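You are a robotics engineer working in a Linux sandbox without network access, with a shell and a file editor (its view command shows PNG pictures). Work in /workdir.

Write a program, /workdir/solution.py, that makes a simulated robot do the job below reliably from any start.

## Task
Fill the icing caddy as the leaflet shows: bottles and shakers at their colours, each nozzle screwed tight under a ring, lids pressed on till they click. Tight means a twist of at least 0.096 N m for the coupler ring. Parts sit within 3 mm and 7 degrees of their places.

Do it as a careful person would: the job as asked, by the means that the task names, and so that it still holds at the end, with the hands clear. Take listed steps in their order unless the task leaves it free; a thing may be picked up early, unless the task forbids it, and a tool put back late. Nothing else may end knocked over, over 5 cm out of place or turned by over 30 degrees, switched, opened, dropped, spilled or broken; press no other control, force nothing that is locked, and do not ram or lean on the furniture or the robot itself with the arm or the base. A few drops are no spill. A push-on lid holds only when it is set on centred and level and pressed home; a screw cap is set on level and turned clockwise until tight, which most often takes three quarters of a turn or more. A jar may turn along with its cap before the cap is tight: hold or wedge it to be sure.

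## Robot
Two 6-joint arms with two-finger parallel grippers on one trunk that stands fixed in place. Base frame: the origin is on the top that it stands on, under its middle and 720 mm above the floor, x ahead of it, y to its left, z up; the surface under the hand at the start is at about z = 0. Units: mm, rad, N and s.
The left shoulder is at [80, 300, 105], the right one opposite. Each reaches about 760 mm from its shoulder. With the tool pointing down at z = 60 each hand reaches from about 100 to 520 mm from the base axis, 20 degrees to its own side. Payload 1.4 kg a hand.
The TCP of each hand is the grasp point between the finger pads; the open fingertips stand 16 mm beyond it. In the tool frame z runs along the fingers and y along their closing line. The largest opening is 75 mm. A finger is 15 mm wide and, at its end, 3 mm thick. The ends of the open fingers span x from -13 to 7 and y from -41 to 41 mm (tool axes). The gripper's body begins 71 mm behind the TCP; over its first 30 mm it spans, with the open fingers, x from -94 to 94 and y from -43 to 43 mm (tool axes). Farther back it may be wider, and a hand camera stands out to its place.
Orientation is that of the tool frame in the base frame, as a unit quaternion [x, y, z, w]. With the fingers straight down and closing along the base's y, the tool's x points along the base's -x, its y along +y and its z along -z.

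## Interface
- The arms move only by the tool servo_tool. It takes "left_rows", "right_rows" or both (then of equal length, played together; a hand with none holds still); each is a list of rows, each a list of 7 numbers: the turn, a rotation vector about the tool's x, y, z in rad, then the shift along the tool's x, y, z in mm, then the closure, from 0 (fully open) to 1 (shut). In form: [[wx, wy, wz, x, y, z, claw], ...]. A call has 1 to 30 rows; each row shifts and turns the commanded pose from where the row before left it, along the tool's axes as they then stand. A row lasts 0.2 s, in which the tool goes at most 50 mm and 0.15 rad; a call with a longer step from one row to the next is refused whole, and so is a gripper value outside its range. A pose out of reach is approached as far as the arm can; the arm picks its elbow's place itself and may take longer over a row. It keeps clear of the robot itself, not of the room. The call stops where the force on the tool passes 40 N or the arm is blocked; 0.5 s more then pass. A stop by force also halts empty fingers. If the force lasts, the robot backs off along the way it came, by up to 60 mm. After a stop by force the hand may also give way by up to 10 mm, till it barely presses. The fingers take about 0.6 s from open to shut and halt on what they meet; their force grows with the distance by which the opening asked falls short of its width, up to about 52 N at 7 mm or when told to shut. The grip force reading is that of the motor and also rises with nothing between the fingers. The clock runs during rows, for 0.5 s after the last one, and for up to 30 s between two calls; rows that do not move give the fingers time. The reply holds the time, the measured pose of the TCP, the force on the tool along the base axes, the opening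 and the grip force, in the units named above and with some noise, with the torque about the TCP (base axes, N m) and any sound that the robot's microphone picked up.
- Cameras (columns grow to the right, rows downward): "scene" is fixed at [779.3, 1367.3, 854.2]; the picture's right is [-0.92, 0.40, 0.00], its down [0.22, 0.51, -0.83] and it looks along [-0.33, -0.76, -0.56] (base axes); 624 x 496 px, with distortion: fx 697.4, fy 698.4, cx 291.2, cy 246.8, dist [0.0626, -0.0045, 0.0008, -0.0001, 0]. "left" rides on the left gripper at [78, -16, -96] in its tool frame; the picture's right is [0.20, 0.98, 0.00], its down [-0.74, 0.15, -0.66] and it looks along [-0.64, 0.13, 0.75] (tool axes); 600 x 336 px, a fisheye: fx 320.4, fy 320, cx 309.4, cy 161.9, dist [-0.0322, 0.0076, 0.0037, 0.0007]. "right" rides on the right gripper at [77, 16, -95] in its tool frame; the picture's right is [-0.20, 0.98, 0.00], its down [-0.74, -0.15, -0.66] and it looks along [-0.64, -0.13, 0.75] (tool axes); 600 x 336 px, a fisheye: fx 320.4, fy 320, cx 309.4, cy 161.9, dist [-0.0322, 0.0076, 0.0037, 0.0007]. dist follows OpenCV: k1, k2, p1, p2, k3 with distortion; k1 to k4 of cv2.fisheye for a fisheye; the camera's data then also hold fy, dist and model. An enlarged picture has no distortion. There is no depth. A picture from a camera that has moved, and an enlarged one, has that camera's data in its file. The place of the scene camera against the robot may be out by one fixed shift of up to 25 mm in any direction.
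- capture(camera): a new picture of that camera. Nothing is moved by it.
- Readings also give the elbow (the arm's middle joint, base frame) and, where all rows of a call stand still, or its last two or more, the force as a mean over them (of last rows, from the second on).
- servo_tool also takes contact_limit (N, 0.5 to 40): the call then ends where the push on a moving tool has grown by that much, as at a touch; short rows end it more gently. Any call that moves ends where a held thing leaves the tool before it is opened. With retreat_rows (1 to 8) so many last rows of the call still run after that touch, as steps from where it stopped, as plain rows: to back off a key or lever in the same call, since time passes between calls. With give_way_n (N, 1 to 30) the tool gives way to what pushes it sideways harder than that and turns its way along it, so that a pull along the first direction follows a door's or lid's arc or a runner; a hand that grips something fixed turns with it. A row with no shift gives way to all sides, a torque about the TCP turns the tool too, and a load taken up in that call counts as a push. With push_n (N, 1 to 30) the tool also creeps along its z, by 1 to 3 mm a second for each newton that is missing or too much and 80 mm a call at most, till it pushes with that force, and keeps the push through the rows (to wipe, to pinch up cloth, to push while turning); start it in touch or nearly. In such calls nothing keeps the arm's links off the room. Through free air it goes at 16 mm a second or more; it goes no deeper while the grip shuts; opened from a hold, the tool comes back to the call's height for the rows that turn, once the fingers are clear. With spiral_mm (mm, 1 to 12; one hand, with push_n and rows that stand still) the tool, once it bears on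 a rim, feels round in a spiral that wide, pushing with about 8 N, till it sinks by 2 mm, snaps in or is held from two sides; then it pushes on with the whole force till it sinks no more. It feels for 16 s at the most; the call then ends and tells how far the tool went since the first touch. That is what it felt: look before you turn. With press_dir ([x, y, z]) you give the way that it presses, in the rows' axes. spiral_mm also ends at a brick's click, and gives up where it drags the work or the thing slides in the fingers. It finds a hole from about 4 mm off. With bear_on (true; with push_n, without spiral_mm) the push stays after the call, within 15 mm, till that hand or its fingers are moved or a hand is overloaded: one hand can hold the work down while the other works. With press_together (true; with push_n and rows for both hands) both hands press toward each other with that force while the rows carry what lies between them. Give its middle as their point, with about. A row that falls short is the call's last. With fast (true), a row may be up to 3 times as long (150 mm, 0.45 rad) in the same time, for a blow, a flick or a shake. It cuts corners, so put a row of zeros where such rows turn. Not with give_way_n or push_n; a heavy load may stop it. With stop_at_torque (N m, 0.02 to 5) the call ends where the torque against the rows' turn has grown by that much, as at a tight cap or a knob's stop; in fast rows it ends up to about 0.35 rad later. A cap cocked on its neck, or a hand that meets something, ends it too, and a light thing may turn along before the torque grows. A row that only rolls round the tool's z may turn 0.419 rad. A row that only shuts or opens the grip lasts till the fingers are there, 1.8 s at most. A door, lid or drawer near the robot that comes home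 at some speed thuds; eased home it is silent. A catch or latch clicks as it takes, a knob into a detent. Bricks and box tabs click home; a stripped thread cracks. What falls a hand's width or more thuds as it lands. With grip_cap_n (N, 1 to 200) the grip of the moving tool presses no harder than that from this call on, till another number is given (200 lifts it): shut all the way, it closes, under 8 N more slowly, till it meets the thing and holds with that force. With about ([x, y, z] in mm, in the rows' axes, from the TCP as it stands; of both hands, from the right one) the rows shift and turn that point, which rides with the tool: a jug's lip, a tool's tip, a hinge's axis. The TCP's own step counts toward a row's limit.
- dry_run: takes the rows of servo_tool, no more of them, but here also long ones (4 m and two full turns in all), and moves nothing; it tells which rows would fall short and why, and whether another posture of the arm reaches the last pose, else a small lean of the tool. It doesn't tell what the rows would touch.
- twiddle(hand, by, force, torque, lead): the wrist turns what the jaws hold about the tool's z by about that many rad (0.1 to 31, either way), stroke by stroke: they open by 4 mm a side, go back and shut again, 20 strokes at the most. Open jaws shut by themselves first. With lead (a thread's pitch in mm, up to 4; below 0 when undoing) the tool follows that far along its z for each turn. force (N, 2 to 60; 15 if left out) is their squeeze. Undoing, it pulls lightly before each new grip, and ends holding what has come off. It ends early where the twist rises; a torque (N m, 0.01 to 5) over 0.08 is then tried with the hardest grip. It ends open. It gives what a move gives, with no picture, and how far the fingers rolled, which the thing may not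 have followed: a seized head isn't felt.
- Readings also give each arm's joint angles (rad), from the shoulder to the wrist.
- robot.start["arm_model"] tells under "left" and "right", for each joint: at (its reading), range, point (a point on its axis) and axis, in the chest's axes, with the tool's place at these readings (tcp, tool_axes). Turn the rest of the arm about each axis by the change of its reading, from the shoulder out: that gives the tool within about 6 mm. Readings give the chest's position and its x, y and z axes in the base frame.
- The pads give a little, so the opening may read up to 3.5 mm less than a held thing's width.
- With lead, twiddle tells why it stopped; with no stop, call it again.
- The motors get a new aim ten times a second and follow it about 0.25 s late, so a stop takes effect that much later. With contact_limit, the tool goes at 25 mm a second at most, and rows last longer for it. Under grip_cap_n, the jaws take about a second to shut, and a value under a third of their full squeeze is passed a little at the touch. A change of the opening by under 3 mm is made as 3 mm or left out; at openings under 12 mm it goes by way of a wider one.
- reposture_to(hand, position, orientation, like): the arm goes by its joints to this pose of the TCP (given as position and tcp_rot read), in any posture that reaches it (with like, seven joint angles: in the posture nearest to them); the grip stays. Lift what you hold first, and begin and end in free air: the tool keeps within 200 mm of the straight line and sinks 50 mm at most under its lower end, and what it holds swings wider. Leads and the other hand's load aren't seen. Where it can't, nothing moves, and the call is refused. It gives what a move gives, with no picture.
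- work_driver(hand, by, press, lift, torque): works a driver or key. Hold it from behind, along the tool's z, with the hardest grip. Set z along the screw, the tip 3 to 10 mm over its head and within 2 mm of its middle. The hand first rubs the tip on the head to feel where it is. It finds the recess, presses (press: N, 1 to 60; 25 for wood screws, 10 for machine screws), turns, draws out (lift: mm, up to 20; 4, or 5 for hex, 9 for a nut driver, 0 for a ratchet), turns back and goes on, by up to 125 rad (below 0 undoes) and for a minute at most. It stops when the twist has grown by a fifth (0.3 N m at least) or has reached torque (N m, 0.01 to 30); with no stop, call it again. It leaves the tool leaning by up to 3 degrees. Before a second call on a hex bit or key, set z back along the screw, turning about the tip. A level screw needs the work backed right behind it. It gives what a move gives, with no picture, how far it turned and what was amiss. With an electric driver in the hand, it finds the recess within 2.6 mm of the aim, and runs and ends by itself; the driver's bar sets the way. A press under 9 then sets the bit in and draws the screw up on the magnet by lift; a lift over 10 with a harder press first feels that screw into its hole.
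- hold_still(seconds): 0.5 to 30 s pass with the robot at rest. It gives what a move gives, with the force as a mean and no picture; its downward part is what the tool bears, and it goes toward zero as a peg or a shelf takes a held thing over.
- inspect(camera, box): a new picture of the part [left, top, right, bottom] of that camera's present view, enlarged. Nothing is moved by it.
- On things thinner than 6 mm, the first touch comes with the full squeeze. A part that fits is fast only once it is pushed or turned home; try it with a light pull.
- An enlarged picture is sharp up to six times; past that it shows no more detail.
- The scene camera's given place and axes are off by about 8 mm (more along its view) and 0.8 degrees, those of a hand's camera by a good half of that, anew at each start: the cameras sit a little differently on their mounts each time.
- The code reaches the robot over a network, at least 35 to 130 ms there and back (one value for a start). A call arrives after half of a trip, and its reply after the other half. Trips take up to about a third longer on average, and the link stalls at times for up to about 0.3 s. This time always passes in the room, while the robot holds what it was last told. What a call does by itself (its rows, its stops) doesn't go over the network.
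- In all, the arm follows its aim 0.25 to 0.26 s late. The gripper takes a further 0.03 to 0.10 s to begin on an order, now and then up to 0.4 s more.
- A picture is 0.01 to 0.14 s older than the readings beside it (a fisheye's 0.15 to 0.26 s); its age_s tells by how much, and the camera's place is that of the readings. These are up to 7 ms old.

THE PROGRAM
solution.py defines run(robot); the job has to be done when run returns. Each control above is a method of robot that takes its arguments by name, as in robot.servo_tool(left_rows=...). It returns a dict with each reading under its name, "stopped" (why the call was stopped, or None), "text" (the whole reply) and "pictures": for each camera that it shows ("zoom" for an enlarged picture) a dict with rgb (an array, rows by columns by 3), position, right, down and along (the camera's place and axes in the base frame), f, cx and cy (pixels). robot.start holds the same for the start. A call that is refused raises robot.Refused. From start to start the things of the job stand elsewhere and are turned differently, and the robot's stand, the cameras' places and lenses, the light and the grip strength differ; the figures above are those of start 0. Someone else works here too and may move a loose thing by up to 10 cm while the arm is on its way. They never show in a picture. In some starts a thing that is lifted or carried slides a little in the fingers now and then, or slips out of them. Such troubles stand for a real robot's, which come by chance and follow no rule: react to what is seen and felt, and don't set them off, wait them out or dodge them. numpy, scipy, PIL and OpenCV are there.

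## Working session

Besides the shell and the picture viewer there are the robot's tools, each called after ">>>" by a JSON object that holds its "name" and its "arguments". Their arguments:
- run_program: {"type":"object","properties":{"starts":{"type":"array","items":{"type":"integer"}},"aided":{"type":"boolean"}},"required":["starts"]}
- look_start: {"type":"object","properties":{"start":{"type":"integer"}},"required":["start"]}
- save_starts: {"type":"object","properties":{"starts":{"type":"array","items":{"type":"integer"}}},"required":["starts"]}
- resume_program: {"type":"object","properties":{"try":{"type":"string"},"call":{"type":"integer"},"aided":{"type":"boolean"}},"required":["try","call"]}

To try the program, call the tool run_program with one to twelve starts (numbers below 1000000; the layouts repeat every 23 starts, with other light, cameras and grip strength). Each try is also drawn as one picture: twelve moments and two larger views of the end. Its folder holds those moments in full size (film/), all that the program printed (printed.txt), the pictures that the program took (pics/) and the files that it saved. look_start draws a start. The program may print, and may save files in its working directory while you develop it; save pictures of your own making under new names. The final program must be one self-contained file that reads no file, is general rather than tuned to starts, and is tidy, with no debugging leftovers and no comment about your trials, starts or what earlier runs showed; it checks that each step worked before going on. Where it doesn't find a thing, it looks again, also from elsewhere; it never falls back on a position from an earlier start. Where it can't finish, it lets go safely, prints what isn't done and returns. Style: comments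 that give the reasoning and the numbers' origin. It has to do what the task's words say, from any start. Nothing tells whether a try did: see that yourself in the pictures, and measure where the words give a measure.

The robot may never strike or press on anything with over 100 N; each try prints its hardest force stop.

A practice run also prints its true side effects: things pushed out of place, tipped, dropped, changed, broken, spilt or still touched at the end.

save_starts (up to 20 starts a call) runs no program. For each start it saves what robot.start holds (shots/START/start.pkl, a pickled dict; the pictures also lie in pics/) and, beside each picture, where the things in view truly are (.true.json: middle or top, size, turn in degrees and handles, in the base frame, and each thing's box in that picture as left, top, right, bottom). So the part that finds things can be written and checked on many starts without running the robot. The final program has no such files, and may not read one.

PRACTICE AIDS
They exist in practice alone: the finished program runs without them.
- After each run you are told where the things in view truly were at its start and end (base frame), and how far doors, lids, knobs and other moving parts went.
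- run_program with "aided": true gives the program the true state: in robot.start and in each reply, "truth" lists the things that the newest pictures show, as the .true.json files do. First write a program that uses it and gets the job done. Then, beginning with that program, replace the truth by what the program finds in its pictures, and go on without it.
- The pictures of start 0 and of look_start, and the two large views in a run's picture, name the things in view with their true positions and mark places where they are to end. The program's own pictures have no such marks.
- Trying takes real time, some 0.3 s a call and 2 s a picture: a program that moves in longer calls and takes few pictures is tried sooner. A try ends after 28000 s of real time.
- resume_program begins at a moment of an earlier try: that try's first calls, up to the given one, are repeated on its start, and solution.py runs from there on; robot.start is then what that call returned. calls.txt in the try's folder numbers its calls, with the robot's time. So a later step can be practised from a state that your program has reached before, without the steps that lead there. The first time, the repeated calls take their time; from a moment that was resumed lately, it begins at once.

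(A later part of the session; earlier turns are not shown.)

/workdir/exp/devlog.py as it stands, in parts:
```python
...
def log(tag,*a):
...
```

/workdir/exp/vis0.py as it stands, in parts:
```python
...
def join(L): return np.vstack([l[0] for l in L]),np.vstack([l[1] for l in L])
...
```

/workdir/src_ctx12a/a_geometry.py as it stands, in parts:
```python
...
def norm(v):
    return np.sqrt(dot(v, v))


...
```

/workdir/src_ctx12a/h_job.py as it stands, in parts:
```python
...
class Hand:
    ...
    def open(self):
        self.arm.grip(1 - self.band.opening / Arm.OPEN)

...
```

>>> {"name": "run_program", "arguments": {"starts": [1003,1012,1013,1014,1015,1017,1018,1022,1026,1030,1033,1034]}}

```text
start 1003: the program ran to its end; ended at 1751 s after 951 calls; force stops 0; side effects: none; picture: runs/044_start1003/film.png
truly, at the start (base frame, mm): sprinkle shaker middle [548.0, 616.0, 16.0], turned -130.0 degrees; icing bottle middle [597.0, 400.0, 49.0], turned -135.0 degrees; icing nozzle middle [392.0, 305.0, 22.0], turned 158.0 degrees; icing bottle middle [697.0, 300.0, 49.0], turned 11.0 degrees; icing nozzle middle [340.0, 286.0, 22.0], turned 54.0 degrees; icing bottle middle [658.0, 460.0, 49.0], turned -135.0 degrees; icing nozzle middle [137.0, 226.0, 16.0], turned 82.0 degrees; icing bottle middle [684.0, 406.0, 49.0], turned 138.0 degrees; icing nozzle middle [145.0, 202.0, 8.0], turned 38.0 degrees; sprinkle shaker middle [533.0, 513.0, 32.0], turned -134.0 degrees; sprinkle shaker middle [475.0, 356.0, 32.0], turned -79.0 degrees; coupler ring middle [209.0, 53.0, 14.0], turned -135.0 degrees; coupler ring middle [133.0, -11.0, 14.0], turned 68.0 degrees; coupler ring middle [182.0, 105.0, 14.0], turned -30.0 degrees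; coupler ring middle [60.0, 148.0, 8.0], turned 47.0 degrees; shaker lid middle [258.0, 4.0, 13.0], turned -135.0 degrees
truly, at the end (base frame, mm): sprinkle shaker middle [353.0, 163.0, 38.0], turned 102.0 degrees; icing bottle middle [467.0, 184.0, 55.0], turned 135.0 degrees; icing nozzle middle [421.0, 139.0, 106.0], turned 86.0 degrees; icing bottle middle [421.0, 139.0, 55.0], turned -46.0 degrees; icing nozzle middle [467.0, 184.0, 106.0], turned 24.0 degrees; icing bottle middle [375.0, 94.0, 55.0], turned 135.0 degrees; icing nozzle middle [375.0, 94.0, 106.0], turned -60.0 degrees; icing bottle middle [330.0, 49.0, 55.0], turned 133.0 degrees; icing nozzle middle [330.0, 49.0, 106.0], turned 175.0 degrees; sprinkle shaker middle [398.0, 208.0, 38.0], turned 4.0 degrees; sprinkle shaker middle [307.0, 117.0, 38.0], turned -21.0 degrees; coupler ring middle [467.0, 184.0, 88.0], turned -104.0 degrees; coupler ring middle [375.0, 94.0, 88.0], turned 32.0 degrees; coupler ring middle [421.0, 139.0, 88.0], turned 22.0 degrees; coupler ring middle [330.0, 49.0, 88.0], turned 104.0 degrees; shaker lid middle [353.0, 163.0, 63.0], turned -60.0 degrees
undone 0 cpu 75

start 1012: the program ran to its end; ended at 1700 s after 908 calls; force stops 0; side effects: none; picture: runs/044_start1012/film.png
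truly, at the start (base frame, mm): sprinkle shaker middle [423.0, 673.0, 26.0], turned 99.0 degrees; icing bottle middle [587.0, 429.0, 49.0], turned -18.0 degrees; icing nozzle middle [267.0, 379.0, 16.0], turned 74.0 degrees; icing bottle middle [658.0, 339.0, 49.0], turned -135.0 degrees; icing nozzle middle [160.0, 235.0, 16.0], turned 90.0 degrees; icing bottle middle [634.0, 520.0, 49.0], turned 33.0 degrees; icing nozzle middle [270.0, 233.0, 22.0], turned 160.0 degrees; icing bottle middle [718.0, 400.0, 49.0], turned -135.0 degrees; icing nozzle middle [194.0, 252.0, 8.0], turned -135.0 degrees; sprinkle shaker middle [556.0, 485.0, 32.0], turned 55.0 degrees; sprinkle shaker middle [411.0, 409.0, 32.0], turned -151.0 degrees; coupler ring middle [209.0, 53.0, 14.0], turned -135.0 degrees; coupler ring middle [159.0, 4.0, 14.0], turned -135.0 degrees; coupler ring middle [139.0, 110.0, 14.0], turned 178.0 degrees; coupler ring middle [97.0, 43.0, 14.0], turned -42.0 degrees; shaker lid middle [258.0, 4.0, 13.0], turned -135.0 degrees
truly, at the end (base frame, mm): sprinkle shaker middle [353.0, 163.0, 38.0], turned -137.0 degrees; icing bottle middle [467.0, 184.0, 55.0], turned -46.0 degrees; icing nozzle middle [466.0, 184.0, 106.0], turned 57.0 degrees; icing bottle middle [421.0, 139.0, 55.0], turned 134.0 degrees; icing nozzle middle [377.0, 94.0, 106.0], turned -52.0 degrees; icing bottle middle [376.0, 94.0, 55.0], turned -47.0 degrees; icing nozzle middle [422.0, 139.0, 106.0], turned 179.0 degrees; icing bottle middle [330.0, 49.0, 55.0], turned 135.0 degrees; icing nozzle middle [330.0, 49.0, 106.0], turned -73.0 degrees; sprinkle shaker middle [399.0, 208.0, 38.0], turned -9.0 degrees; sprinkle shaker middle [307.0, 117.0, 38.0], turned -123.0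 degrees; coupler ring middle [467.0, 184.0, 88.0], turned -107.0 degrees; coupler ring middle [421.0, 139.0, 88.0], turned -116.0 degrees; coupler ring middle [376.0, 94.0, 88.0], turned -83.0 degrees; coupler ring middle [330.0, 49.0, 88.0], turned -175.0 degrees; shaker lid middle [353.0, 163.0, 63.0], turned 0.0 degrees
undone 0 cpu 62

start 1013: the program ran to its end; ended at 1651 s after 872 calls; force stops 0; side effects: none; picture: runs/044_start1013/film.png
truly, at the start (base frame, mm): sprinkle shaker middle [620.0, 528.0, 32.0], turned -82.0 degrees; icing bottle middle [496.0, 334.0, 49.0], turned 37.0 degrees; icing nozzle middle [406.0, 314.0, 22.0], turned 42.0 degrees; icing bottle middle [681.0, 315.0, 49.0], turned -100.0 degrees; icing nozzle middle [271.0, 354.0, 16.0], turned -169.0 degrees; icing bottle middle [636.0, 453.0, 49.0], turned -87.0 degrees; icing nozzle middle [223.0, 222.0, 22.0], turned -70.0 degrees; icing bottle middle [718.0, 400.0, 49.0], turned -135.0 degrees; icing nozzle middle [223.0, 166.0, 22.0], turned -135.0 degrees; sprinkle shaker middle [507.0, 577.0, 16.0], turned 43.0 degrees; sprinkle shaker middle [444.0, 395.0, 32.0], turned 51.0 degrees; coupler ring middle [209.0, 53.0, 14.0], turned -135.0 degrees; coupler ring middle [159.0, 4.0, 14.0], turned -135.0 degrees; coupler ring middle [174.0, 193.0, 11.0], turned -53.0 degrees; coupler ring middle [122.0, 81.0, 14.0], turned 40.0 degrees; shaker lid middle [258.0, 4.0, 13.0], turned -135.0 degrees
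truly, at the end (base frame, mm): sprinkle shaker middle [353.0, 163.0, 38.0], turned -49.0 degrees; icing bottle middle [467.0, 184.0, 55.0], turned -45.0 degrees; icing nozzle middle [375.0, 95.0, 106.0], turned -9.0 degrees; icing bottle middle [421.0, 140.0, 55.0], turned -47.0 degrees; icing nozzle middle [467.0, 184.0, 106.0], turned 175.0 degrees; icing bottle middle [375.0, 95.0, 55.0], turned 135.0 degrees; icing nozzle middle [331.0, 49.0, 106.0], turned -61.0 degrees; icing bottle middle [330.0, 49.0, 55.0], turned 135.0 degrees; icing nozzle middle [421.0, 139.0, 106.0], turned -100.0 degrees; sprinkle shaker middle [399.0, 208.0, 38.0], turned 24.0 degrees; sprinkle shaker middle [308.0, 118.0, 38.0], turned 76.0 degrees; coupler ring middle [421.0, 140.0, 88.0], turned -118.0 degrees; coupler ring middle [467.0, 184.0, 88.0], turned -75.0 degrees; coupler ring middle [330.0, 49.0, 88.0], turned -3.0 degrees; coupler ring middle [375.0, 95.0, 88.0], turned 152.0 degrees; shaker lid middle [353.0, 163.0, 63.0], turned -20.0 degrees
undone 0 cpu 61

start 1014: the program ran to its end; ended at 1652 s after 871 calls; force stops 0; side effects: none; picture: runs/044_start1014/film.png
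truly, at the start (base frame, mm): sprinkle shaker middle [164.0, -66.0, 32.0], turned 176.0 degrees; icing bottle middle [290.0, -145.0, 49.0], turned -90.0 degrees; icing nozzle middle [139.0, -336.0, 19.0], turned -51.0 degrees; icing bottle middle [394.0, -134.0, 49.0], turned -47.0 degrees; icing nozzle middle [138.0, -468.0, 19.0], turned -156.0 degrees; icing bottle middle [290.0, -60.0, 49.0], turned -90.0 degrees; icing nozzle middle [218.0, -524.0, 22.0], turned 13.0 degrees; icing bottle middle [362.0, -30.0, 49.0], turned -145.0 degrees; icing nozzle middle [111.0, -574.0, 8.0], turned -94.0 degrees; sprinkle shaker middle [229.0, -89.0, 32.0], turned -156.0 degrees; sprinkle shaker middle [182.0, -265.0, 32.0], turned 169.0 degrees; coupler ring middle [260.0, -665.0, 14.0], turned -90.0 degrees; coupler ring middle [260.0, -735.0, 14.0], turned -90.0 degrees; coupler ring middle [163.0, -662.0, 14.0], turned -94.0 degrees; coupler ring middle [45.0, -623.0, 8.0], turned 88.0 degrees; shaker lid middle [330.0, -665.0, 13.0], turned -90.0 degrees
truly, at the end (base frame, mm): sprinkle shaker middle [285.0, -484.0, 38.0], turned 12.0 degrees; icing bottle middle [350.0, -389.0, 55.0], turned -91.0 degrees; icing nozzle middle [349.0, -518.0, 106.0], turned 74.0 degrees; icing bottle middle [349.0, -453.0, 55.0], turned 179.0 degrees; icing nozzle middle [349.0, -389.0, 106.0], turned -86.0 degrees; icing bottle middle [348.0, -518.0, 55.0], turned 90.0 degrees; icing nozzle middle [348.0, -454.0, 106.0], turned 161.0 degrees; icing bottle middle [348.0, -582.0, 55.0], turned 90.0 degrees; icing nozzle middle [348.0, -582.0, 106.0], turned 81.0 degrees; sprinkle shaker middle [285.0, -420.0, 38.0], turned 69.0 degrees; sprinkle shaker middle [285.0, -549.0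, 38.0], turned 105.0 degrees; coupler ring middle [349.0, -453.0, 88.0], turned -25.0 degrees; coupler ring middle [348.0, -518.0, 88.0], turned -112.0 degrees; coupler ring middle [348.0, -582.0, 88.0], turned -80.0 degrees; coupler ring middle [350.0, -389.0, 88.0], turned 162.0 degrees; shaker lid middle [285.0, -420.0, 63.0], turned -60.0 degrees
a nozzle is no longer where it was
a nozzle slipped out of the fingers
undone 0 cpu 78

start 1015: the program ran to its end; ended at 1770 s after 974 calls; force stops 0; side effects: none; picture: runs/044_start1015/film.png
truly, at the start (base frame, mm): sprinkle shaker middle [640.0, 554.0, 32.0], turned -113.0 degrees; icing bottle middle [564.0, 402.0, 49.0], turned -70.0 degrees; icing nozzle middle [435.0, 322.0, 22.0], turned 116.0 degrees; icing bottle middle [658.0, 339.0, 49.0], turned -135.0 degrees; icing nozzle middle [341.0, 246.0, 22.0], turned -51.0 degrees; icing bottle middle [670.0, 405.0, 49.0], turned -126.0 degrees; icing nozzle middle [257.0, 256.0, 22.0], turned 112.0 degrees; icing bottle middle [731.0, 433.0, 49.0], turned -58.0 degrees; icing nozzle middle [219.0, 234.0, 19.0], turned -137.0 degrees; sprinkle shaker middle [473.0, 618.0, 26.0], turned 64.0 degrees; sprinkle shaker middle [394.0, 464.0, 16.0], turned -136.0 degrees; coupler ring middle [209.0, 53.0, 14.0], turned -135.0 degrees; coupler ring middle [170.0, -6.0, 14.0], turned 34.0 degrees; coupler ring middle [139.0, 215.0, 8.0], turned -175.0 degrees; coupler ring middle [110.0, 53.0, 14.0], turned -135.0 degrees; shaker lid middle [258.0, 4.0, 13.0], turned -135.0 degrees
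truly, at the end (base frame, mm): sprinkle shaker middle [353.0, 162.0, 38.0], turned -85.0 degrees; icing bottle middle [467.0, 185.0, 55.0], turned -137.0 degrees; icing nozzle middle [466.0, 185.0, 106.0], turned 106.0 degrees; icing bottle middle [421.0, 139.0, 55.0], turned -45.0 degrees; icing nozzle middle [421.0, 139.0, 106.0], turned -121.0 degrees; icing bottle middle [376.0, 94.0, 55.0], turned -136.0 degrees; icing nozzle middle [376.0, 94.0, 106.0], turned 133.0 degrees; icing bottle middle [330.0, 49.0, 55.0], turned -136.0 degrees; icing nozzle middle [330.0, 49.0, 106.0], turned -99.0 degrees; sprinkle shaker middle [398.0, 208.0, 38.0], turned -170.0 degrees; sprinkle shaker middle [308.0, 118.0, 38.0], turned 126.0 degrees; coupler ring middle [421.0, 139.0, 88.0], turned -115.0 degrees; coupler ring middle [467.0, 185.0, 88.0], turned 81.0 degrees; coupler ring middle [330.0, 49.0, 88.0], turned 35.0 degrees; coupler ring middle [376.0, 94.0, 88.0], turned -17.0 degrees; shaker lid middle [353.0, 162.0, 63.0], turned -5.0 degrees
undone 0 cpu 75

start 1017: the program ran to its end; ended at 1930 s after 991 calls; force stops 0; side effects: none; picture: runs/044_start1017/film.png
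truly, at the start (base frame, mm): sprinkle shaker middle [567.0, 633.0, 16.0], turned -141.0 degrees; icing bottle middle [597.0, 400.0, 49.0], turned -135.0 degrees; icing nozzle middle [371.0, 399.0, 16.0], turned -120.0 degrees; icing bottle middle [658.0, 339.0, 49.0], turned -135.0 degrees; icing nozzle middle [296.0, 223.0, 22.0], turned -163.0 degrees; icing bottle middle [622.0, 464.0, 49.0], turned -157.0 degrees; icing nozzle middle [256.0, 170.0, 22.0], turned -100.0 degrees; icing bottle middle [718.0, 400.0, 49.0], turned -135.0 degrees; icing nozzle middle [187.0, 165.0, 22.0], turned -40.0 degrees; sprinkle shaker middle [396.0, 628.0, 26.0], turned -177.0 degrees; sprinkle shaker middle [490.0, 433.0, 32.0], turned 6.0 degrees; coupler ring middle [209.0, 53.0, 14.0], turned -135.0 degrees; coupler ring middle [159.0, 4.0, 14.0], turned -135.0 degrees; coupler ring middle [159.0, 103.0, 14.0], turned -135.0 degrees; coupler ring middle [121.0, 64.0, 14.0], turned -59.0 degrees; shaker lid middle [258.0, 4.0, 13.0], turned -135.0 degrees
truly, at the end (base frame, mm): sprinkle shaker middle [353.0, 163.0, 38.0], turned -179.0 degrees; icing bottle middle [467.0, 185.0, 55.0], turned -45.0 degrees; icing nozzle middle [376.0, 94.0, 106.0], turned -109.0 degrees; icing bottle middle [421.0, 139.0, 55.0], turned -45.0 degrees; icing nozzle middle [421.0, 139.0, 106.0], turned -147.0 degrees; icing bottle middle [376.0, 94.0, 55.0], turned 135.0 degrees; icing nozzle middle [330.0, 49.0, 106.0], turned 104.0 degrees; icing bottle middle [331.0, 49.0, 55.0], turned 133.0 degrees; icing nozzle middle [467.0, 184.0, 106.0], turned -66.0 degrees; sprinkle shaker middle [398.0, 208.0, 38.0], turned -85.0 degrees; sprinkle shaker middle [307.0, 118.0, 38.0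], turned -35.0 degrees; coupler ring middle [421.0, 139.0, 88.0], turned -114.0 degrees; coupler ring middle [467.0, 185.0, 88.0], turned -76.0 degrees; coupler ring middle [376.0, 94.0, 88.0], turned -33.0 degrees; coupler ring middle [331.0, 49.0, 88.0], turned 49.0 degrees; shaker lid middle [398.0, 208.0, 63.0], turned -5.0 degrees
a bottle slipped out of the fingers
undone 0 cpu 78

start 1018: the program ran to its end; ended at 1783 s after 982 calls; force stops 0; side effects: none; picture: runs/044_start1018/film.png
truly, at the start (base frame, mm): sprinkle shaker middle [482.0, 540.0, 16.0], turned -129.0 degrees; icing bottle middle [598.0, 400.0, 49.0], turned -135.0 degrees; icing nozzle middle [381.0, 342.0, 22.0], turned 144.0 degrees; icing bottle middle [699.0, 330.0, 49.0], turned 172.0 degrees; icing nozzle middle [313.0, 298.0, 22.0], turned -146.0 degrees; icing bottle middle [658.0, 460.0, 49.0], turned -135.0 degrees; icing nozzle middle [232.0, 248.0, 19.0], turned 37.0 degrees; icing bottle middle [718.0, 400.0, 49.0], turned -135.0 degrees; icing nozzle middle [218.0, 138.0, 22.0], turned -25.0 degrees; sprinkle shaker middle [589.0, 486.0, 32.0], turned -89.0 degrees; sprinkle shaker middle [460.0, 346.0, 32.0], turned -174.0 degrees; coupler ring middle [220.0, 43.0, 14.0], turned 112.0 degrees; coupler ring middle [159.0, 4.0, 14.0], turned -135.0 degrees; coupler ring middle [149.0, 280.0, 8.0], turned 35.0 degrees; coupler ring middle [125.0, 54.0, 14.0], turned -115.0 degrees; shaker lid middle [289.0, -5.0, 13.0], turned -127.0 degrees
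truly, at the end (base frame, mm): sprinkle shaker middle [353.0, 162.0, 38.0], turned 139.0 degrees; icing bottle middle [467.0, 184.0, 55.0], turned -135.0 degrees; icing nozzle middle [467.0, 184.0, 106.0], turned 129.0 degrees; icing bottle middle [421.0, 139.0, 55.0], turned -135.0 degrees; icing nozzle middle [376.0, 95.0, 106.0], turned -171.0 degrees; icing bottle middle [376.0, 95.0, 55.0], turned -137.0 degrees; icing nozzle middle [330.0, 49.0, 106.0], turned 169.0 degrees; icing bottle middle [330.0, 49.0, 55.0], turned 135.0 degrees; icing nozzle middle [422.0, 139.0, 106.0], turned -5.0 degrees; sprinkle shaker middle [398.0, 208.0, 38.0], turned -57.0 degrees; sprinkle shaker middle [308.0, 117.0, 38.0], turned -129.0 degrees; coupler ring middle [421.0, 139.0, 88.0], turned 176.0 degrees; coupler ring middle [467.0, 184.0, 88.0], turned -60.0 degrees; coupler ring middle [330.0, 49.0, 88.0], turned -143.0 degrees; coupler ring middle [376.0, 95.0, 88.0], turned -42.0 degrees; shaker lid middle [353.0, 162.0, 63.0], turned -25.0 degrees
a shaker is no longer where it was
undone 0 cpu 81

start 1022: the program ran to its end; ended at 1572 s after 864 calls; force stops 0; side effects: none; picture: runs/044_start1022/film.png
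truly, at the start (base frame, mm): sprinkle shaker middle [106.0, -72.0, 26.0], turned 19.0 degrees; icing bottle middle [290.0, -145.0, 49.0], turned -90.0 degrees; icing nozzle middle [137.0, -318.0, 19.0], turned -100.0 degrees; icing bottle middle [396.0, -147.0, 49.0], turned 82.0 degrees; icing nozzle middle [130.0, -426.0, 16.0], turned 31.0 degrees; icing bottle middle [290.0, -60.0, 49.0], turned -90.0 degrees; icing nozzle middle [113.0, -539.0, 8.0], turned 94.0 degrees; icing bottle middle [375.0, -60.0, 49.0], turned -90.0 degrees; icing nozzle middle [72.0, -547.0, 16.0], turned 6.0 degrees; coupler ring middle [260.0, -665.0, 14.0], turned -90.0 degrees; coupler ring middle [260.0, -735.0, 14.0], turned -90.0 degrees; coupler ring middle [137.0, -684.0, 11.0], turned -27.0 degrees; coupler ring middle [190.0, -735.0, 14.0], turned -90.0 degrees; shaker lid middle [330.0, -665.0, 13.0], turned -90.0 degrees; shaker lid middle [330.0, -735.0, 13.0], turned -90.0 degrees; shaker lid middle [408.0, -663.0, 13.0], turned 103.0 degrees
truly, at the end (base frame, mm): sprinkle shaker middle [284.0, -486.0, 38.0], turned -146.0 degrees; icing bottle middle [349.0, -390.0, 55.0], turned -90.0 degrees; icing nozzle middle [348.0, -581.0, 106.0], turned 44.0 degrees; icing bottle middle [348.0, -453.0, 55.0], turned 0.0 degrees; icing nozzle middle [348.0, -453.0, 106.0], turned 48.0 degrees; icing bottle middle [349.0, -517.0, 55.0], turned 88.0 degrees; icing nozzle middle [349.0, -518.0, 106.0], turned -148.0 degrees; icing bottle middle [348.0, -581.0, 55.0], turned 179.0 degrees; icing nozzle middle [348.0, -390.0, 106.0], turned 165.0 degrees; sprinkle shaker middle [285.0, -421.0, 38.0], turned 120.0 degrees; sprinkle shaker middle [285.0, -549.0, 38.0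], turned 129.0 degrees; coupler ring middle [349.0, -390.0, 88.0], turned -28.0 degrees; coupler ring middle [348.0, -581.0, 88.0], turned -21.0 degrees; coupler ring middle [349.0, -517.0, 88.0], turned -34.0 degrees; coupler ring middle [348.0, -453.0, 88.0], turned -40.0 degrees; shaker lid middle [285.0, -421.0, 63.0], turned -80.0 degrees
a nozzle slipped out of the fingers
undone 0 cpu 64

start 1026: the program ran to its end; ended at 1890 s after 1002 calls; force stops 0; side effects: none; picture: runs/044_start1026/film.png
truly, at the start (base frame, mm): sprinkle shaker middle [548.0, 616.0, 16.0], turned -130.0 degrees; icing bottle middle [597.0, 400.0, 49.0], turned -135.0 degrees; icing nozzle middle [392.0, 305.0, 22.0], turned 158.0 degrees; icing bottle middle [697.0, 300.0, 49.0], turned 11.0 degrees; icing nozzle middle [340.0, 286.0, 22.0], turned 54.0 degrees; icing bottle middle [658.0, 460.0, 49.0], turned -135.0 degrees; icing nozzle middle [137.0, 226.0, 16.0], turned 82.0 degrees; icing bottle middle [684.0, 406.0, 49.0], turned 138.0 degrees; icing nozzle middle [145.0, 202.0, 8.0], turned 38.0 degrees; sprinkle shaker middle [533.0, 513.0, 32.0], turned -134.0 degrees; sprinkle shaker middle [475.0, 356.0, 32.0], turned -79.0 degrees; coupler ring middle [209.0, 53.0, 14.0], turned -135.0 degrees; coupler ring middle [133.0, -11.0, 14.0], turned 68.0 degrees; coupler ring middle [182.0, 105.0, 14.0], turned -30.0 degrees; coupler ring middle [60.0, 148.0, 8.0], turned 47.0 degrees; shaker lid middle [258.0, 4.0, 13.0], turned -135.0 degrees
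truly, at the end (base frame, mm): sprinkle shaker middle [353.0, 162.0, 38.0], turned 141.0 degrees; icing bottle middle [466.0, 185.0, 55.0], turned 134.0 degrees; icing nozzle middle [421.0, 140.0, 106.0], turned 87.0 degrees; icing bottle middle [421.0, 139.0, 55.0], turned 44.0 degrees; icing nozzle middle [466.0, 186.0, 106.0], turned 25.0 degrees; icing bottle middle [376.0, 93.0, 55.0], turned -135.0 degrees; icing nozzle middle [376.0, 93.0, 106.0], turned -58.0 degrees; icing bottle middle [331.0, 49.0, 55.0], turned 135.0 degrees; icing nozzle middle [331.0, 49.0, 106.0], turned -179.0 degrees; sprinkle shaker middle [398.0, 208.0, 38.0], turned 7.0 degrees; sprinkle shaker middle [307.0, 117.0, 38.0], turned -58.0 degrees; coupler ring middle [421.0, 139.0, 88.0], turned -79.0 degrees; coupler ring middle [376.0, 93.0, 88.0], turned 176.0 degrees; coupler ring middle [466.0, 185.0, 88.0], turned 34.0 degrees; coupler ring middle [331.0, 49.0, 88.0], turned 114.0 degrees; shaker lid middle [353.0, 162.0, 63.0], turned -5.0 degrees
undone 0 cpu 74

start 1030: the program ran to its end; ended at 2014 s after 1163 calls; force stops 0; side effects: none; picture: runs/044_start1030/film.png
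truly, at the start (base frame, mm): sprinkle shaker middle [575.0, 642.0, 16.0], turned -134.0 degrees; icing bottle middle [593.0, 435.0, 49.0], turned 86.0 degrees; icing nozzle middle [395.0, 423.0, 16.0], turned 133.0 degrees; icing bottle middle [717.0, 380.0, 49.0], turned 108.0 degrees; icing nozzle middle [354.0, 323.0, 22.0], turned 146.0 degrees; icing bottle middle [717.0, 528.0, 49.0], turned 88.0 degrees; icing nozzle middle [278.0, 346.0, 16.0], turned 17.0 degrees; icing bottle middle [758.0, 462.0, 49.0], turned 177.0 degrees; icing nozzle middle [231.0, 284.0, 8.0], turned -142.0 degrees; sprinkle shaker middle [638.0, 520.0, 32.0], turned 59.0 degrees; sprinkle shaker middle [510.0, 412.0, 32.0], turned -69.0 degrees; coupler ring middle [244.0, 88.0, 14.0], turned -135.0 degrees; coupler ring middle [193.0, 22.0, 14.0], turned 90.0 degrees; coupler ring middle [192.0, 207.0, 11.0], turned 12.0 degrees; coupler ring middle [168.0, 107.0, 14.0], turned -25.0 degrees; shaker lid middle [313.0, 21.0, 13.0], turned 137.0 degrees
truly, at the end (base frame, mm): sprinkle shaker middle [389.0, 198.0, 38.0], turned 87.0 degrees; icing bottle middle [502.0, 221.0, 55.0], turned 43.0 degrees; icing nozzle middle [412.0, 129.0, 106.0], turned 156.0 degrees; icing bottle middle [456.0, 175.0, 55.0], turned 135.0 degrees; icing nozzle middle [503.0, 221.0, 106.0], turned 141.0 degrees; icing bottle middle [412.0, 129.0, 55.0], turned 45.0 degrees; icing nozzle middle [456.0, 175.0, 106.0], turned 19.0 degrees; icing bottle middle [366.0, 84.0, 55.0], turned 135.0 degrees; icing nozzle middle [366.0, 84.0, 106.0], turned -65.0 degrees; sprinkle shaker middle [434.0, 242.0, 38.0], turned 79.0 degrees; sprinkle shaker middle [343.0, 153.0, 38.0], turned -94.0 degrees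; coupler ring middle [456.0, 175.0, 88.0], turned -118.0 degrees; coupler ring middle [502.0, 221.0, 88.0], turned 141.0 degrees; coupler ring middle [366.0, 84.0, 88.0], turned -45.0 degrees; coupler ring middle [412.0, 129.0, 88.0], turned 23.0 degrees; shaker lid middle [389.0, 198.0, 63.0], turned -75.0 degrees
undone 0 cpu 86

start 1033: the program ran to its end; ended at 1631 s after 880 calls; force stops 0; side effects: none; picture: runs/044_start1033/film.png
truly, at the start (base frame, mm): sprinkle shaker middle [419.0, 682.0, 26.0], turned 13.0 degrees; icing bottle middle [515.0, 426.0, 49.0], turned -14.0 degrees; icing nozzle middle [383.0, 377.0, 22.0], turned -145.0 degrees; icing bottle middle [658.0, 410.0, 49.0], turned -135.0 degrees; icing nozzle middle [330.0, 334.0, 22.0], turned 68.0 degrees; icing bottle middle [657.0, 530.0, 49.0], turned -135.0 degrees; icing nozzle middle [180.0, 297.0, 8.0], turned -126.0 degrees; icing bottle middle [692.0, 464.0, 49.0], turned -114.0 degrees; icing nozzle middle [233.0, 216.0, 22.0], turned -35.0 degrees; sprinkle shaker middle [579.0, 569.0, 32.0], turned 62.0 degrees; sprinkle shaker middle [479.0, 507.0, 32.0], turned 118.0 degrees; coupler ring middle [209.0, 124.0, 14.0], turned -135.0 degrees; coupler ring middle [159.0, 74.0, 14.0], turned -135.0 degrees; coupler ring middle [194.0, 366.0, 8.0], turned -147.0 degrees; coupler ring middle [110.0, 124.0, 14.0], turned -135.0 degrees; shaker lid middle [252.0, 83.0, 13.0], turned -17.0 degrees
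truly, at the end (base frame, mm): sprinkle shaker middle [352.0, 233.0, 38.0], turned -101.0 degrees; icing bottle middle [466.0, 255.0, 55.0], turned -46.0 degrees; icing nozzle middle [421.0, 210.0, 106.0], turned 92.0 degrees; icing bottle middle [421.0, 210.0, 55.0], turned -136.0 degrees; icing nozzle middle [467.0, 255.0, 106.0], turned 32.0 degrees; icing bottle middle [376.0, 165.0, 55.0], turned -137.0 degrees; icing nozzle middle [331.0, 119.0, 106.0], turned -33.0 degrees; icing bottle middle [331.0, 120.0, 55.0], turned -137.0 degrees; icing nozzle middle [376.0, 165.0, 106.0], turned -100.0 degrees; sprinkle shaker middle [398.0, 278.0, 38.0], turned 79.0 degrees; sprinkle shaker middle [307.0, 188.0, 38.0], turned -134.0 degrees; coupler ring middle [466.0, 255.0, 88.0], turned -99.0 degrees; coupler ring middle [421.0, 210.0, 88.0], turned -22.0 degrees; coupler ring middle [376.0, 165.0, 88.0], turned 130.0 degrees; coupler ring middle [331.0, 120.0, 88.0], turned 107.0 degrees; shaker lid middle [398.0, 278.0, 63.0], turned 115.0 degrees
undone 0 cpu 62

start 1034: the program ran to its end; ended at 1875 s after 1053 calls; force stops 0; side effects: none; picture: runs/044_start1034/film.png
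truly, at the start (base frame, mm): sprinkle shaker middle [663.0, 535.0, 32.0], turned 23.0 degrees; icing bottle middle [512.0, 349.0, 49.0], turned 103.0 degrees; icing nozzle middle [437.0, 311.0, 22.0], turned 180.0 degrees; icing bottle middle [658.0, 339.0, 49.0], turned -135.0 degrees; icing nozzle middle [199.0, 327.0, 16.0], turned -150.0 degrees; icing bottle middle [662.0, 426.0, 49.0], turned 55.0 degrees; icing nozzle middle [200.0, 253.0, 8.0], turned 6.0 degrees; icing bottle middle [718.0, 400.0, 49.0], turned -135.0 degrees; icing nozzle middle [169.0, 252.0, 16.0], turned -103.0 degrees; sprinkle shaker middle [562.0, 483.0, 32.0], turned -57.0 degrees; sprinkle shaker middle [274.0, 520.0, 26.0], turned -121.0 degrees; coupler ring middle [229.0, 49.0, 14.0], turned -96.0 degrees; coupler ring middle [148.0, -8.0, 14.0], turned -104.0 degrees; coupler ring middle [196.0, 141.0, 14.0], turned 52.0 degrees; coupler ring middle [66.0, 90.0, 11.0], turned 136.0 degrees; shaker lid middle [258.0, 4.0, 13.0], turned -135.0 degrees
truly, at the end (base frame, mm): sprinkle shaker middle [353.0, 162.0, 38.0], turned 31.0 degrees; icing bottle middle [467.0, 185.0, 55.0], turned 43.0 degrees; icing nozzle middle [467.0, 185.0, 106.0], turned 118.0 degrees; icing bottle middle [421.0, 140.0, 55.0], turned 133.0 degrees; icing nozzle middle [421.0, 140.0, 106.0], turned 122.0 degrees; icing bottle middle [376.0, 94.0, 55.0], turned -45.0 degrees; icing nozzle middle [331.0, 49.0, 106.0], turned -75.0 degrees; icing bottle middle [331.0, 49.0, 55.0], turned 133.0 degrees; icing nozzle middle [376.0, 93.0, 106.0], turned -159.0 degrees; sprinkle shaker middle [398.0, 208.0, 38.0], turned -23.0 degrees; sprinkle shaker middle [308.0, 117.0, 38.0], turned -115.0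 degrees; coupler ring middle [421.0, 140.0, 88.0], turned -33.0 degrees; coupler ring middle [376.0, 94.0, 88.0], turned -48.0 degrees; coupler ring middle [467.0, 185.0, 88.0], turned 111.0 degrees; coupler ring middle [331.0, 49.0, 88.0], turned -168.0 degrees; shaker lid middle [353.0, 162.0, 63.0], turned 0.0 degrees
undone 0 cpu 68
```

```bash
cd /workdir && for r in runs/044_*; do echo "== $r first-ck $(grep -m1 CHECKPOINT $r/log.txt | cut -d' ' -f1) found $(grep -c '^[0-9]* found' $r/log.txt) plans $(grep -c PLAN $r/log.txt)"; grep -E "found" $r/log.txt | awk -F']' '{split($2,a," "); if (a[1]>30 || a[2]<0.5) print "   ", $1 "]", a[1], a[2]}'; grep -E -B1 -A1 "TROUBLE" <(grep -E "PLAN|TROUBLE" $r/log.txt) | sed -E 's/ q \[[^]]*\]//' | cut -c1-150; done
```

```text
== runs/044_start1003 first-ck 74 found 18 plans 26
    41 found nozzle [145.  197.2   8.2] 104 0.51
    56 found shaker [542.4 617.5  16.1] 89 0.54
== runs/044_start1012 first-ck 57 found 18 plans 23
    36 found nozzle [190.7 252.1   8.1] 104 0.58
== runs/044_start1013 first-ck 50 found 18 plans 23
    16 found shaker [504.7 578.7  15.7] 90 0.67
== runs/044_start1014 first-ck 67 found 20 plans 24
    65 found nozzle [ 111.  -579.1    8.2] 104 0.45
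    234 found nozzle [ 393.8 -272.5   14.2] 104 0.57
156 PLAN nozzle of the pink bottle 3.1 at [ 142.8 -472.7    3.8] lean 18 w 19.5 tilt 19 halt None
160 TROUBLE a nozzle is no longer where it was
175 PLAN nozzle of the pink bottle 2.6 at [  84.3 -526.4   -0. ] lean 0 w 19.5 tilt 1 halt None
--
215 PLAN nozzle of the green bottle 12.4 at [ 126.6 -582.6   12.2] lean 104 w 19.5 tilt 35 halt (array([ 366.8, -144.8,   11. ]), 25)
226 TROUBLE a nozzle slipped out of the fingers
236 PLAN nozzle of the green bottle 15.0 at [ 142.4 -339.9    3.1] lean 19 w 19.5 tilt 35 halt (array([ 319.4, -184.5,   11. ]), 25)
== runs/044_start1015 first-ck 89 found 18 plans 24
    42 found shaker [391.5 461.5  16.3] 89 0.61
== runs/044_start1017 first-ck 69 found 19 plans 25
    24 found shaker [561.  628.7  16.1] 89 0.71
    154 found bottle [499.8 275.1  26.3] 89 0.86
137 PLAN blue bottle 9.6 at [658.3 337.4   6. ] lean 0 w 24.6 tilt 42 halt (array([374.5, 310.9,   6. ]), 0)
147 TROUBLE a bottle slipped out of the fingers
154 PLAN blue bottle 10.4 at [528.7 307.   26. ] lean 89 w 40 tilt 34 halt (array([374.3, 316.9,   8.8]), 7)
== runs/044_start1018 first-ck 80 found 19 plans 25
    21 found shaker [475.3 541.8  16.2] 89 0.66
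    848 found shaker [479.2 538.6  16.7] 88 0.64
836 PLAN purple shaker 12.6 at [499.  523.7  16. ] lean 89 w 32 tilt 34 halt (array([434.1, 372.4,   8.1]), 7)
839 TROUBLE a shaker is no longer where it was
848 PLAN purple shaker 12.6 at [499.7 522.7  16. ] lean 88 w 32 tilt 40 halt (array([437.2, 376.7,   8.1]), 7)
== runs/044_start1022 first-ck 64 found 19 plans 21
    44 found nozzle [ 111.9 -543.2    8.1] 104 0.55
213 PLAN nozzle of the green bottle 3.0 at [368.1 -98.4   6.1] lean 0 w 19.5 tilt 7 halt None
222 TROUBLE a nozzle slipped out of the fingers
229 PLAN nozzle of the green bottle 3.1 at [ 400.9 -270.5    6. ] lean 0 w 19.5 tilt 7 halt None
== runs/044_start1026 first-ck 58 found 18 plans 26
    43 found nozzle [144.5 197.4   8.3] 104 0.57
    57 found shaker [541.  615.8  16.1] 89 0.67
== runs/044_start1030 first-ck 53 found 18 plans 26
    24 found shaker [573.  640.7  16.5] 88 0.75
    39 found nozzle [227.6 284.4   8.2] 104 0.59
== runs/044_start1033 first-ck 52 found 18 plans 24
    24 found nozzle [176.8 299.3   8.1] 104 0.62
== runs/044_start1034 first-ck 49 found 18 plans 26
    37 found nozzle [197.5 250.3   8.1] 104 0.53
```

```bash
cd /workdir && cat exp/drop.py exp/cfg.py; python3 - <<'EOF'
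import glob,re,numpy as np
P=[];H=[]
for f in sorted(glob.glob('/workdir/runs/044_*/log.txt')):
    name=''
    for l in open(f):
        if 'PLAN' in l:name=' '.join(l.split()[2:4])
        m=re.match(r'(\d+) (pushed|placed).*rot \[(.*)\] xyz \[(.*)\]',l)
        if m:
            r,x=np.array(m[3].split(),float),np.array(m[4].split(),float)
            if m[2]=='pushed' and x[2]>2.2 or m[2]=='placed' and (np.linalg.norm(x)>1.8 or np.hypot(*r[:2])>4 or 'False' in l or 'None' in l):print(f[18:27],name,l.strip()[:120])
EOF
```

```text
# practice only: let go of some parts over the caddy, to exercise the search for them
START=int(os.getcwd().split('start')[-1]);_rng=np.random.default_rng(START)
DROPS=DROPLIST.get(START,[]);_count={}
_insert=Hand.insert
def insert(self,place):
    k=place.kind.name;_count[k]=_count.get(k,0)+1
    if (k,_count[k]) in DROPS:
        W,P,t=self.world,self.pilot,self.world.held
        spin=self.planner.delivery(t,place.seat(W),self.band,place.entry+3)
        at=apply(inverse(W.caddy.local),spin[:3,3]);side=1 if at[0]<0 else -1
        pts=[apply(W.caddy.local,[np.clip(at[0]+x,-135,135),y,28+25]) for x,y in zip(_rng.uniform(-50,50,40),_rng.uniform(-70,0,40))]
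        for p in pts:
            try:
                T=pose(spin[:3,:3],p)@inverse(t.local);q=P.reach(T)
                if min(g[0] for g in P.room.gaps(q[None],P.balls(self.band.opening,(t.shape,t.local))))<12:continue
                P.travel(q);break
            except Trouble:continue
        say('DROP',k,W.middle(t));arm=self.arm;n=[0]
        def row(step,closure):
            n[0]+=1;return Arm.row(arm,step,closure if n[0]<3 else 1-self.band.opening/75)
        for far,up in ((70,10),(70,40),(40,60),(20,60),(0,30)):
            try:q=P.reach(shifted(T,W.caddy.local[:3,0]*side*far+UP*up))
            except Trouble:continue
            if min(g.min() for g in P.room.gaps(np.linspace(P.here(),q,5),P.balls(self.band.opening)))>8:break
        arm.row=row;arm.follow(([W.motor_joints(q)],0.6));del arm.row;arm.closure=1-self.band.opening/75
        W.lose(t);raise Trouble('dropped on purpose')
    return _insert(self,place)
Hand.insert=insert
DROPLIST={69:[('bottle',2),('nozzle',1),('shaker',1)],79:[('bottle',1),('ring',1),('lid',1)],91:[('bottle',3),('shaker',2),('nozzle',2)],71:[('bottle',1),('lid',2),('ring',2)],73:[('bottle',4),('shaker',1),('lid',1)]}
MAXT[0]=8
start1003 lid of 904 placed [True, None, True] rot [ -0.2  -0.1 -20.2] xyz [0.2 0.5 0.6]
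start1003 lid of 926 placed [True, None, True] rot [ 0.4 -0.1 50. ] xyz [-0.4  0.2  0.2]
start1003 lid of 947 placed [True, None, True] rot [  0.1  -0.4 -10.1] xyz [-0.8 -0.   0.8]
start1012 lid of 858 placed [True, None, True] rot [  -0.3    0.2 -180. ] xyz [ 0.1 -0.4  0.3]
start1012 lid of 881 placed [True, None, True] rot [-0.1 -0.1 10.1] xyz [-0.1  0.5  0.2]
start1012 lid of 904 placed [True, None, True] rot [   0.2    0.2 -160.2] xyz [-0.6 -0.3  0.7]
start1013 ring of 408 placed [None, True, True] rot [  1.   0. 105.] xyz [ 0.6 -0.3  1.2]
start1013 lid of 819 placed [True, None, True] rot [-0.1 -0.3 60. ] xyz [-0.3  0.2  0.3]
start1013 lid of 841 placed [True, None, True] rot [ 0.3  0.  85. ] xyz [-0.4 -0.2  0.3]
start1013 lid of 868 placed [True, None, True] rot [ -0.1  -0.3 125.1] xyz [-0.4  0.1  0.2]
start1014 ring of 405 placed [None, True, True] rot [-0.4 -0.  70. ] xyz [-0.   0.1 -0.1]
start1014 ring of 504 placed [None, True, True] rot [  0.2   0.2 145. ] xyz [0.  0.1 0.8]
start1014 ring of 604 placed [None, True, True] rot [ -0.   -0.1 155. ] xyz [ 0.4 -0.4  0.8]
start1014 ring of 707 placed [None, True, True] rot [  0.2   0.2 105. ] xyz [0.1 0.  1.4]
start1014 lid of 799 placed [True, None, True] rot [  0.1  -0.5 164.9] xyz [-0.1 -0.2  0.4]
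start1014 lid of 824 placed [True, None, True] rot [  -0.7   -0.1 -125. ] xyz [-0.3 -0.3  0.4]
start1014 lid of 867 placed [True, None, True] rot [ 0.1 -0.  80. ] xyz [-0.3 -0.1 -0. ]
start1015 ring of 483 placed [None, True, True] rot [ 0.3  0.3 90. ] xyz [0.  0.  1.3]
start1015 lid of 922 placed [True, None, True] rot [  0.1  -0.1 -10.2] xyz [0.2 0.4 0.6]
start1015 lid of 945 placed [True, None, True] rot [  0.1  -0.1 105. ] xyz [-0.4 -0.2  0.2]
start1015 lid of 970 placed [True, None, True] rot [ -0.6  -0.4 169.9] xyz [-0.4 -0.1  0.4]
start1017 ring of 490 placed [True, True, True] rot [  2.7   5.1 -75. ] xyz [-0.3 -1.8  0.3]
start1017 ring of 787 placed [None, True, True] rot [ -0.   0. 155.] xyz [-0.3 -0.1  0.9]
start1017 lid of 916 placed [True, None, True] rot [-0.1 -0.  40. ] xyz [-0.4  0.2  0.2]
start1017 lid of 940 placed [True, None, True] rot [-0.1 -0.  10.1] xyz [-0.3  0.2  0. ]
start1017 lid of 985 placed [True, None, True] rot [  -0.2    0.4 -120. ] xyz [-0.3  0.2 -0.1]
start1018 ring of 341 pushed rot [-0.5 -1.2 -0.3] xyz [ 0.9 -0.3  2.5]
start1018 ring of 490 placed [None, True, True] rot [ 0.3 -0.3 30. ] xyz [-0.  -0.1  1.5]
start1018 lid of 920 placed [True, None, True] rot [ 0.2 -0.1 75.1] xyz [-0.3  0.1  0.1]
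start1018 lid of 948 placed [True, None, True] rot [ -0.4  -0.1 139.9] xyz [-0.1 -0.1  0.4]
start1018 lid of 978 placed [True, None, True] rot [ -0.3  -0.7 -60.1] xyz [-0.3  0.1  0.2]
start1022 nozzle of 281 pushed rot [-0.7 -0.6 -0. ] xyz [ 0.  -0.9  3.5]
start1022 nozzle of 293 pushed rot [-0.8 -0.7 -0.4] xyz [-0.7 -0.6  3.5]
start1022 ring of 378 placed [None, True, True] rot [-0.1  0.2 60. ] xyz [-0.2  0.2  0.5]
start1022 ring of 557 placed [None, True, True] rot [ -0.4   0.2 175. ] xyz [ 0.1 -0.1  0.5]
start1022 lid of 810 placed [True, None, True] rot [  0.1  -0.3 160.1] xyz [-0.1 -0.2  0.3]
start1022 lid of 834 placed [True, None, True] rot [   0.5    0.3 -130. ] xyz [-0.2 -0.2  0.3]
start1022 lid of 860 placed [True, None, True] rot [ -0.3   0.1 145. ] xyz [-0.7  0.1  0.9]
start1026 green bottle 136 pushed rot [-0.8 -1.1 -0.1] xyz [-1.8  1.4 19.3]
start1026 green bottle 148 pushed rot [-1.  -1.2 -0.2] xyz [-1.9  1.2 19.6]
start1026 ring of 530 placed [None, True, True] rot [ -3.7   1.  105. ] xyz [-0.  -0.4 -0.6]
start1026 lid of 951 placed [True, None, True] rot [  0.   -0.3 -25. ] xyz [0.  0.5 0.4]
start1026 lid of 976 placed [True, None, True] rot [-0.  -0.3 70. ] xyz [-0.4  0.3  0.1]
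start1026 lid of 998 placed [True, None, True] rot [ 0.3  0.  20.1] xyz [-0.5 -0.3  0.7]
start1030 lid of 1112 placed [True, None, True] rot [  0.1  -0.1 135. ] xyz [-0.2 -0.4  0.2]
start1030 lid of 1135 placed [True, None, True] rot [ -0.2  -0.5 140. ] xyz [-0.2 -0.4  0.3]
start1030 lid of 1159 placed [True, None, True] rot [-0.   0.1 30.1] xyz [-0.  -0.4  0.5]
start1033 ring of 420 placed [None, True, True] rot [ 0.2 -0.1 -5. ] xyz [-0.5  0.2  0.2]
start1033 lid of 828 placed [True, None, True] rot [  0.3   0.3 100.1] xyz [-0.5 -0.3  0.2]
start1033 lid of 852 placed [True, None, True] rot [ -0.2   0.3 165. ] xyz [ 0.4 -0.2  0.2]
start1033 lid of 876 placed [True, None, True] rot [  0.3  -0.3 -95.1] xyz [-0.3  0.4  0.2]
start1034 pink bottle 73 placed [None, True] rot [-0.5  0.2 89.8] xyz [-0.1  0.2 -0.7]
start1034 ring of 523 placed [None, True, True] rot [ -0.    0.4 100. ] xyz [0.4 0.3 1.8]
start1034 ring of 666 placed [None, True, True] rot [  0.4   0.1 110. ] xyz [-0.1 -0.2  1.8]
start1034 lid of 999 placed [True, None, True] rot [  0.1   0.  115.1] xyz [-0.3 -0.   0.1]
start1034 lid of 1025 placed [True, None, True] rot [ -0.2  -0.1 125.1] xyz [-0.3 -0.4  0.1]
start1034 lid of 1049 placed [True, None, True] rot [ -0.1   0.  -10. ] xyz [-0.1 -0.3  0.4]
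```

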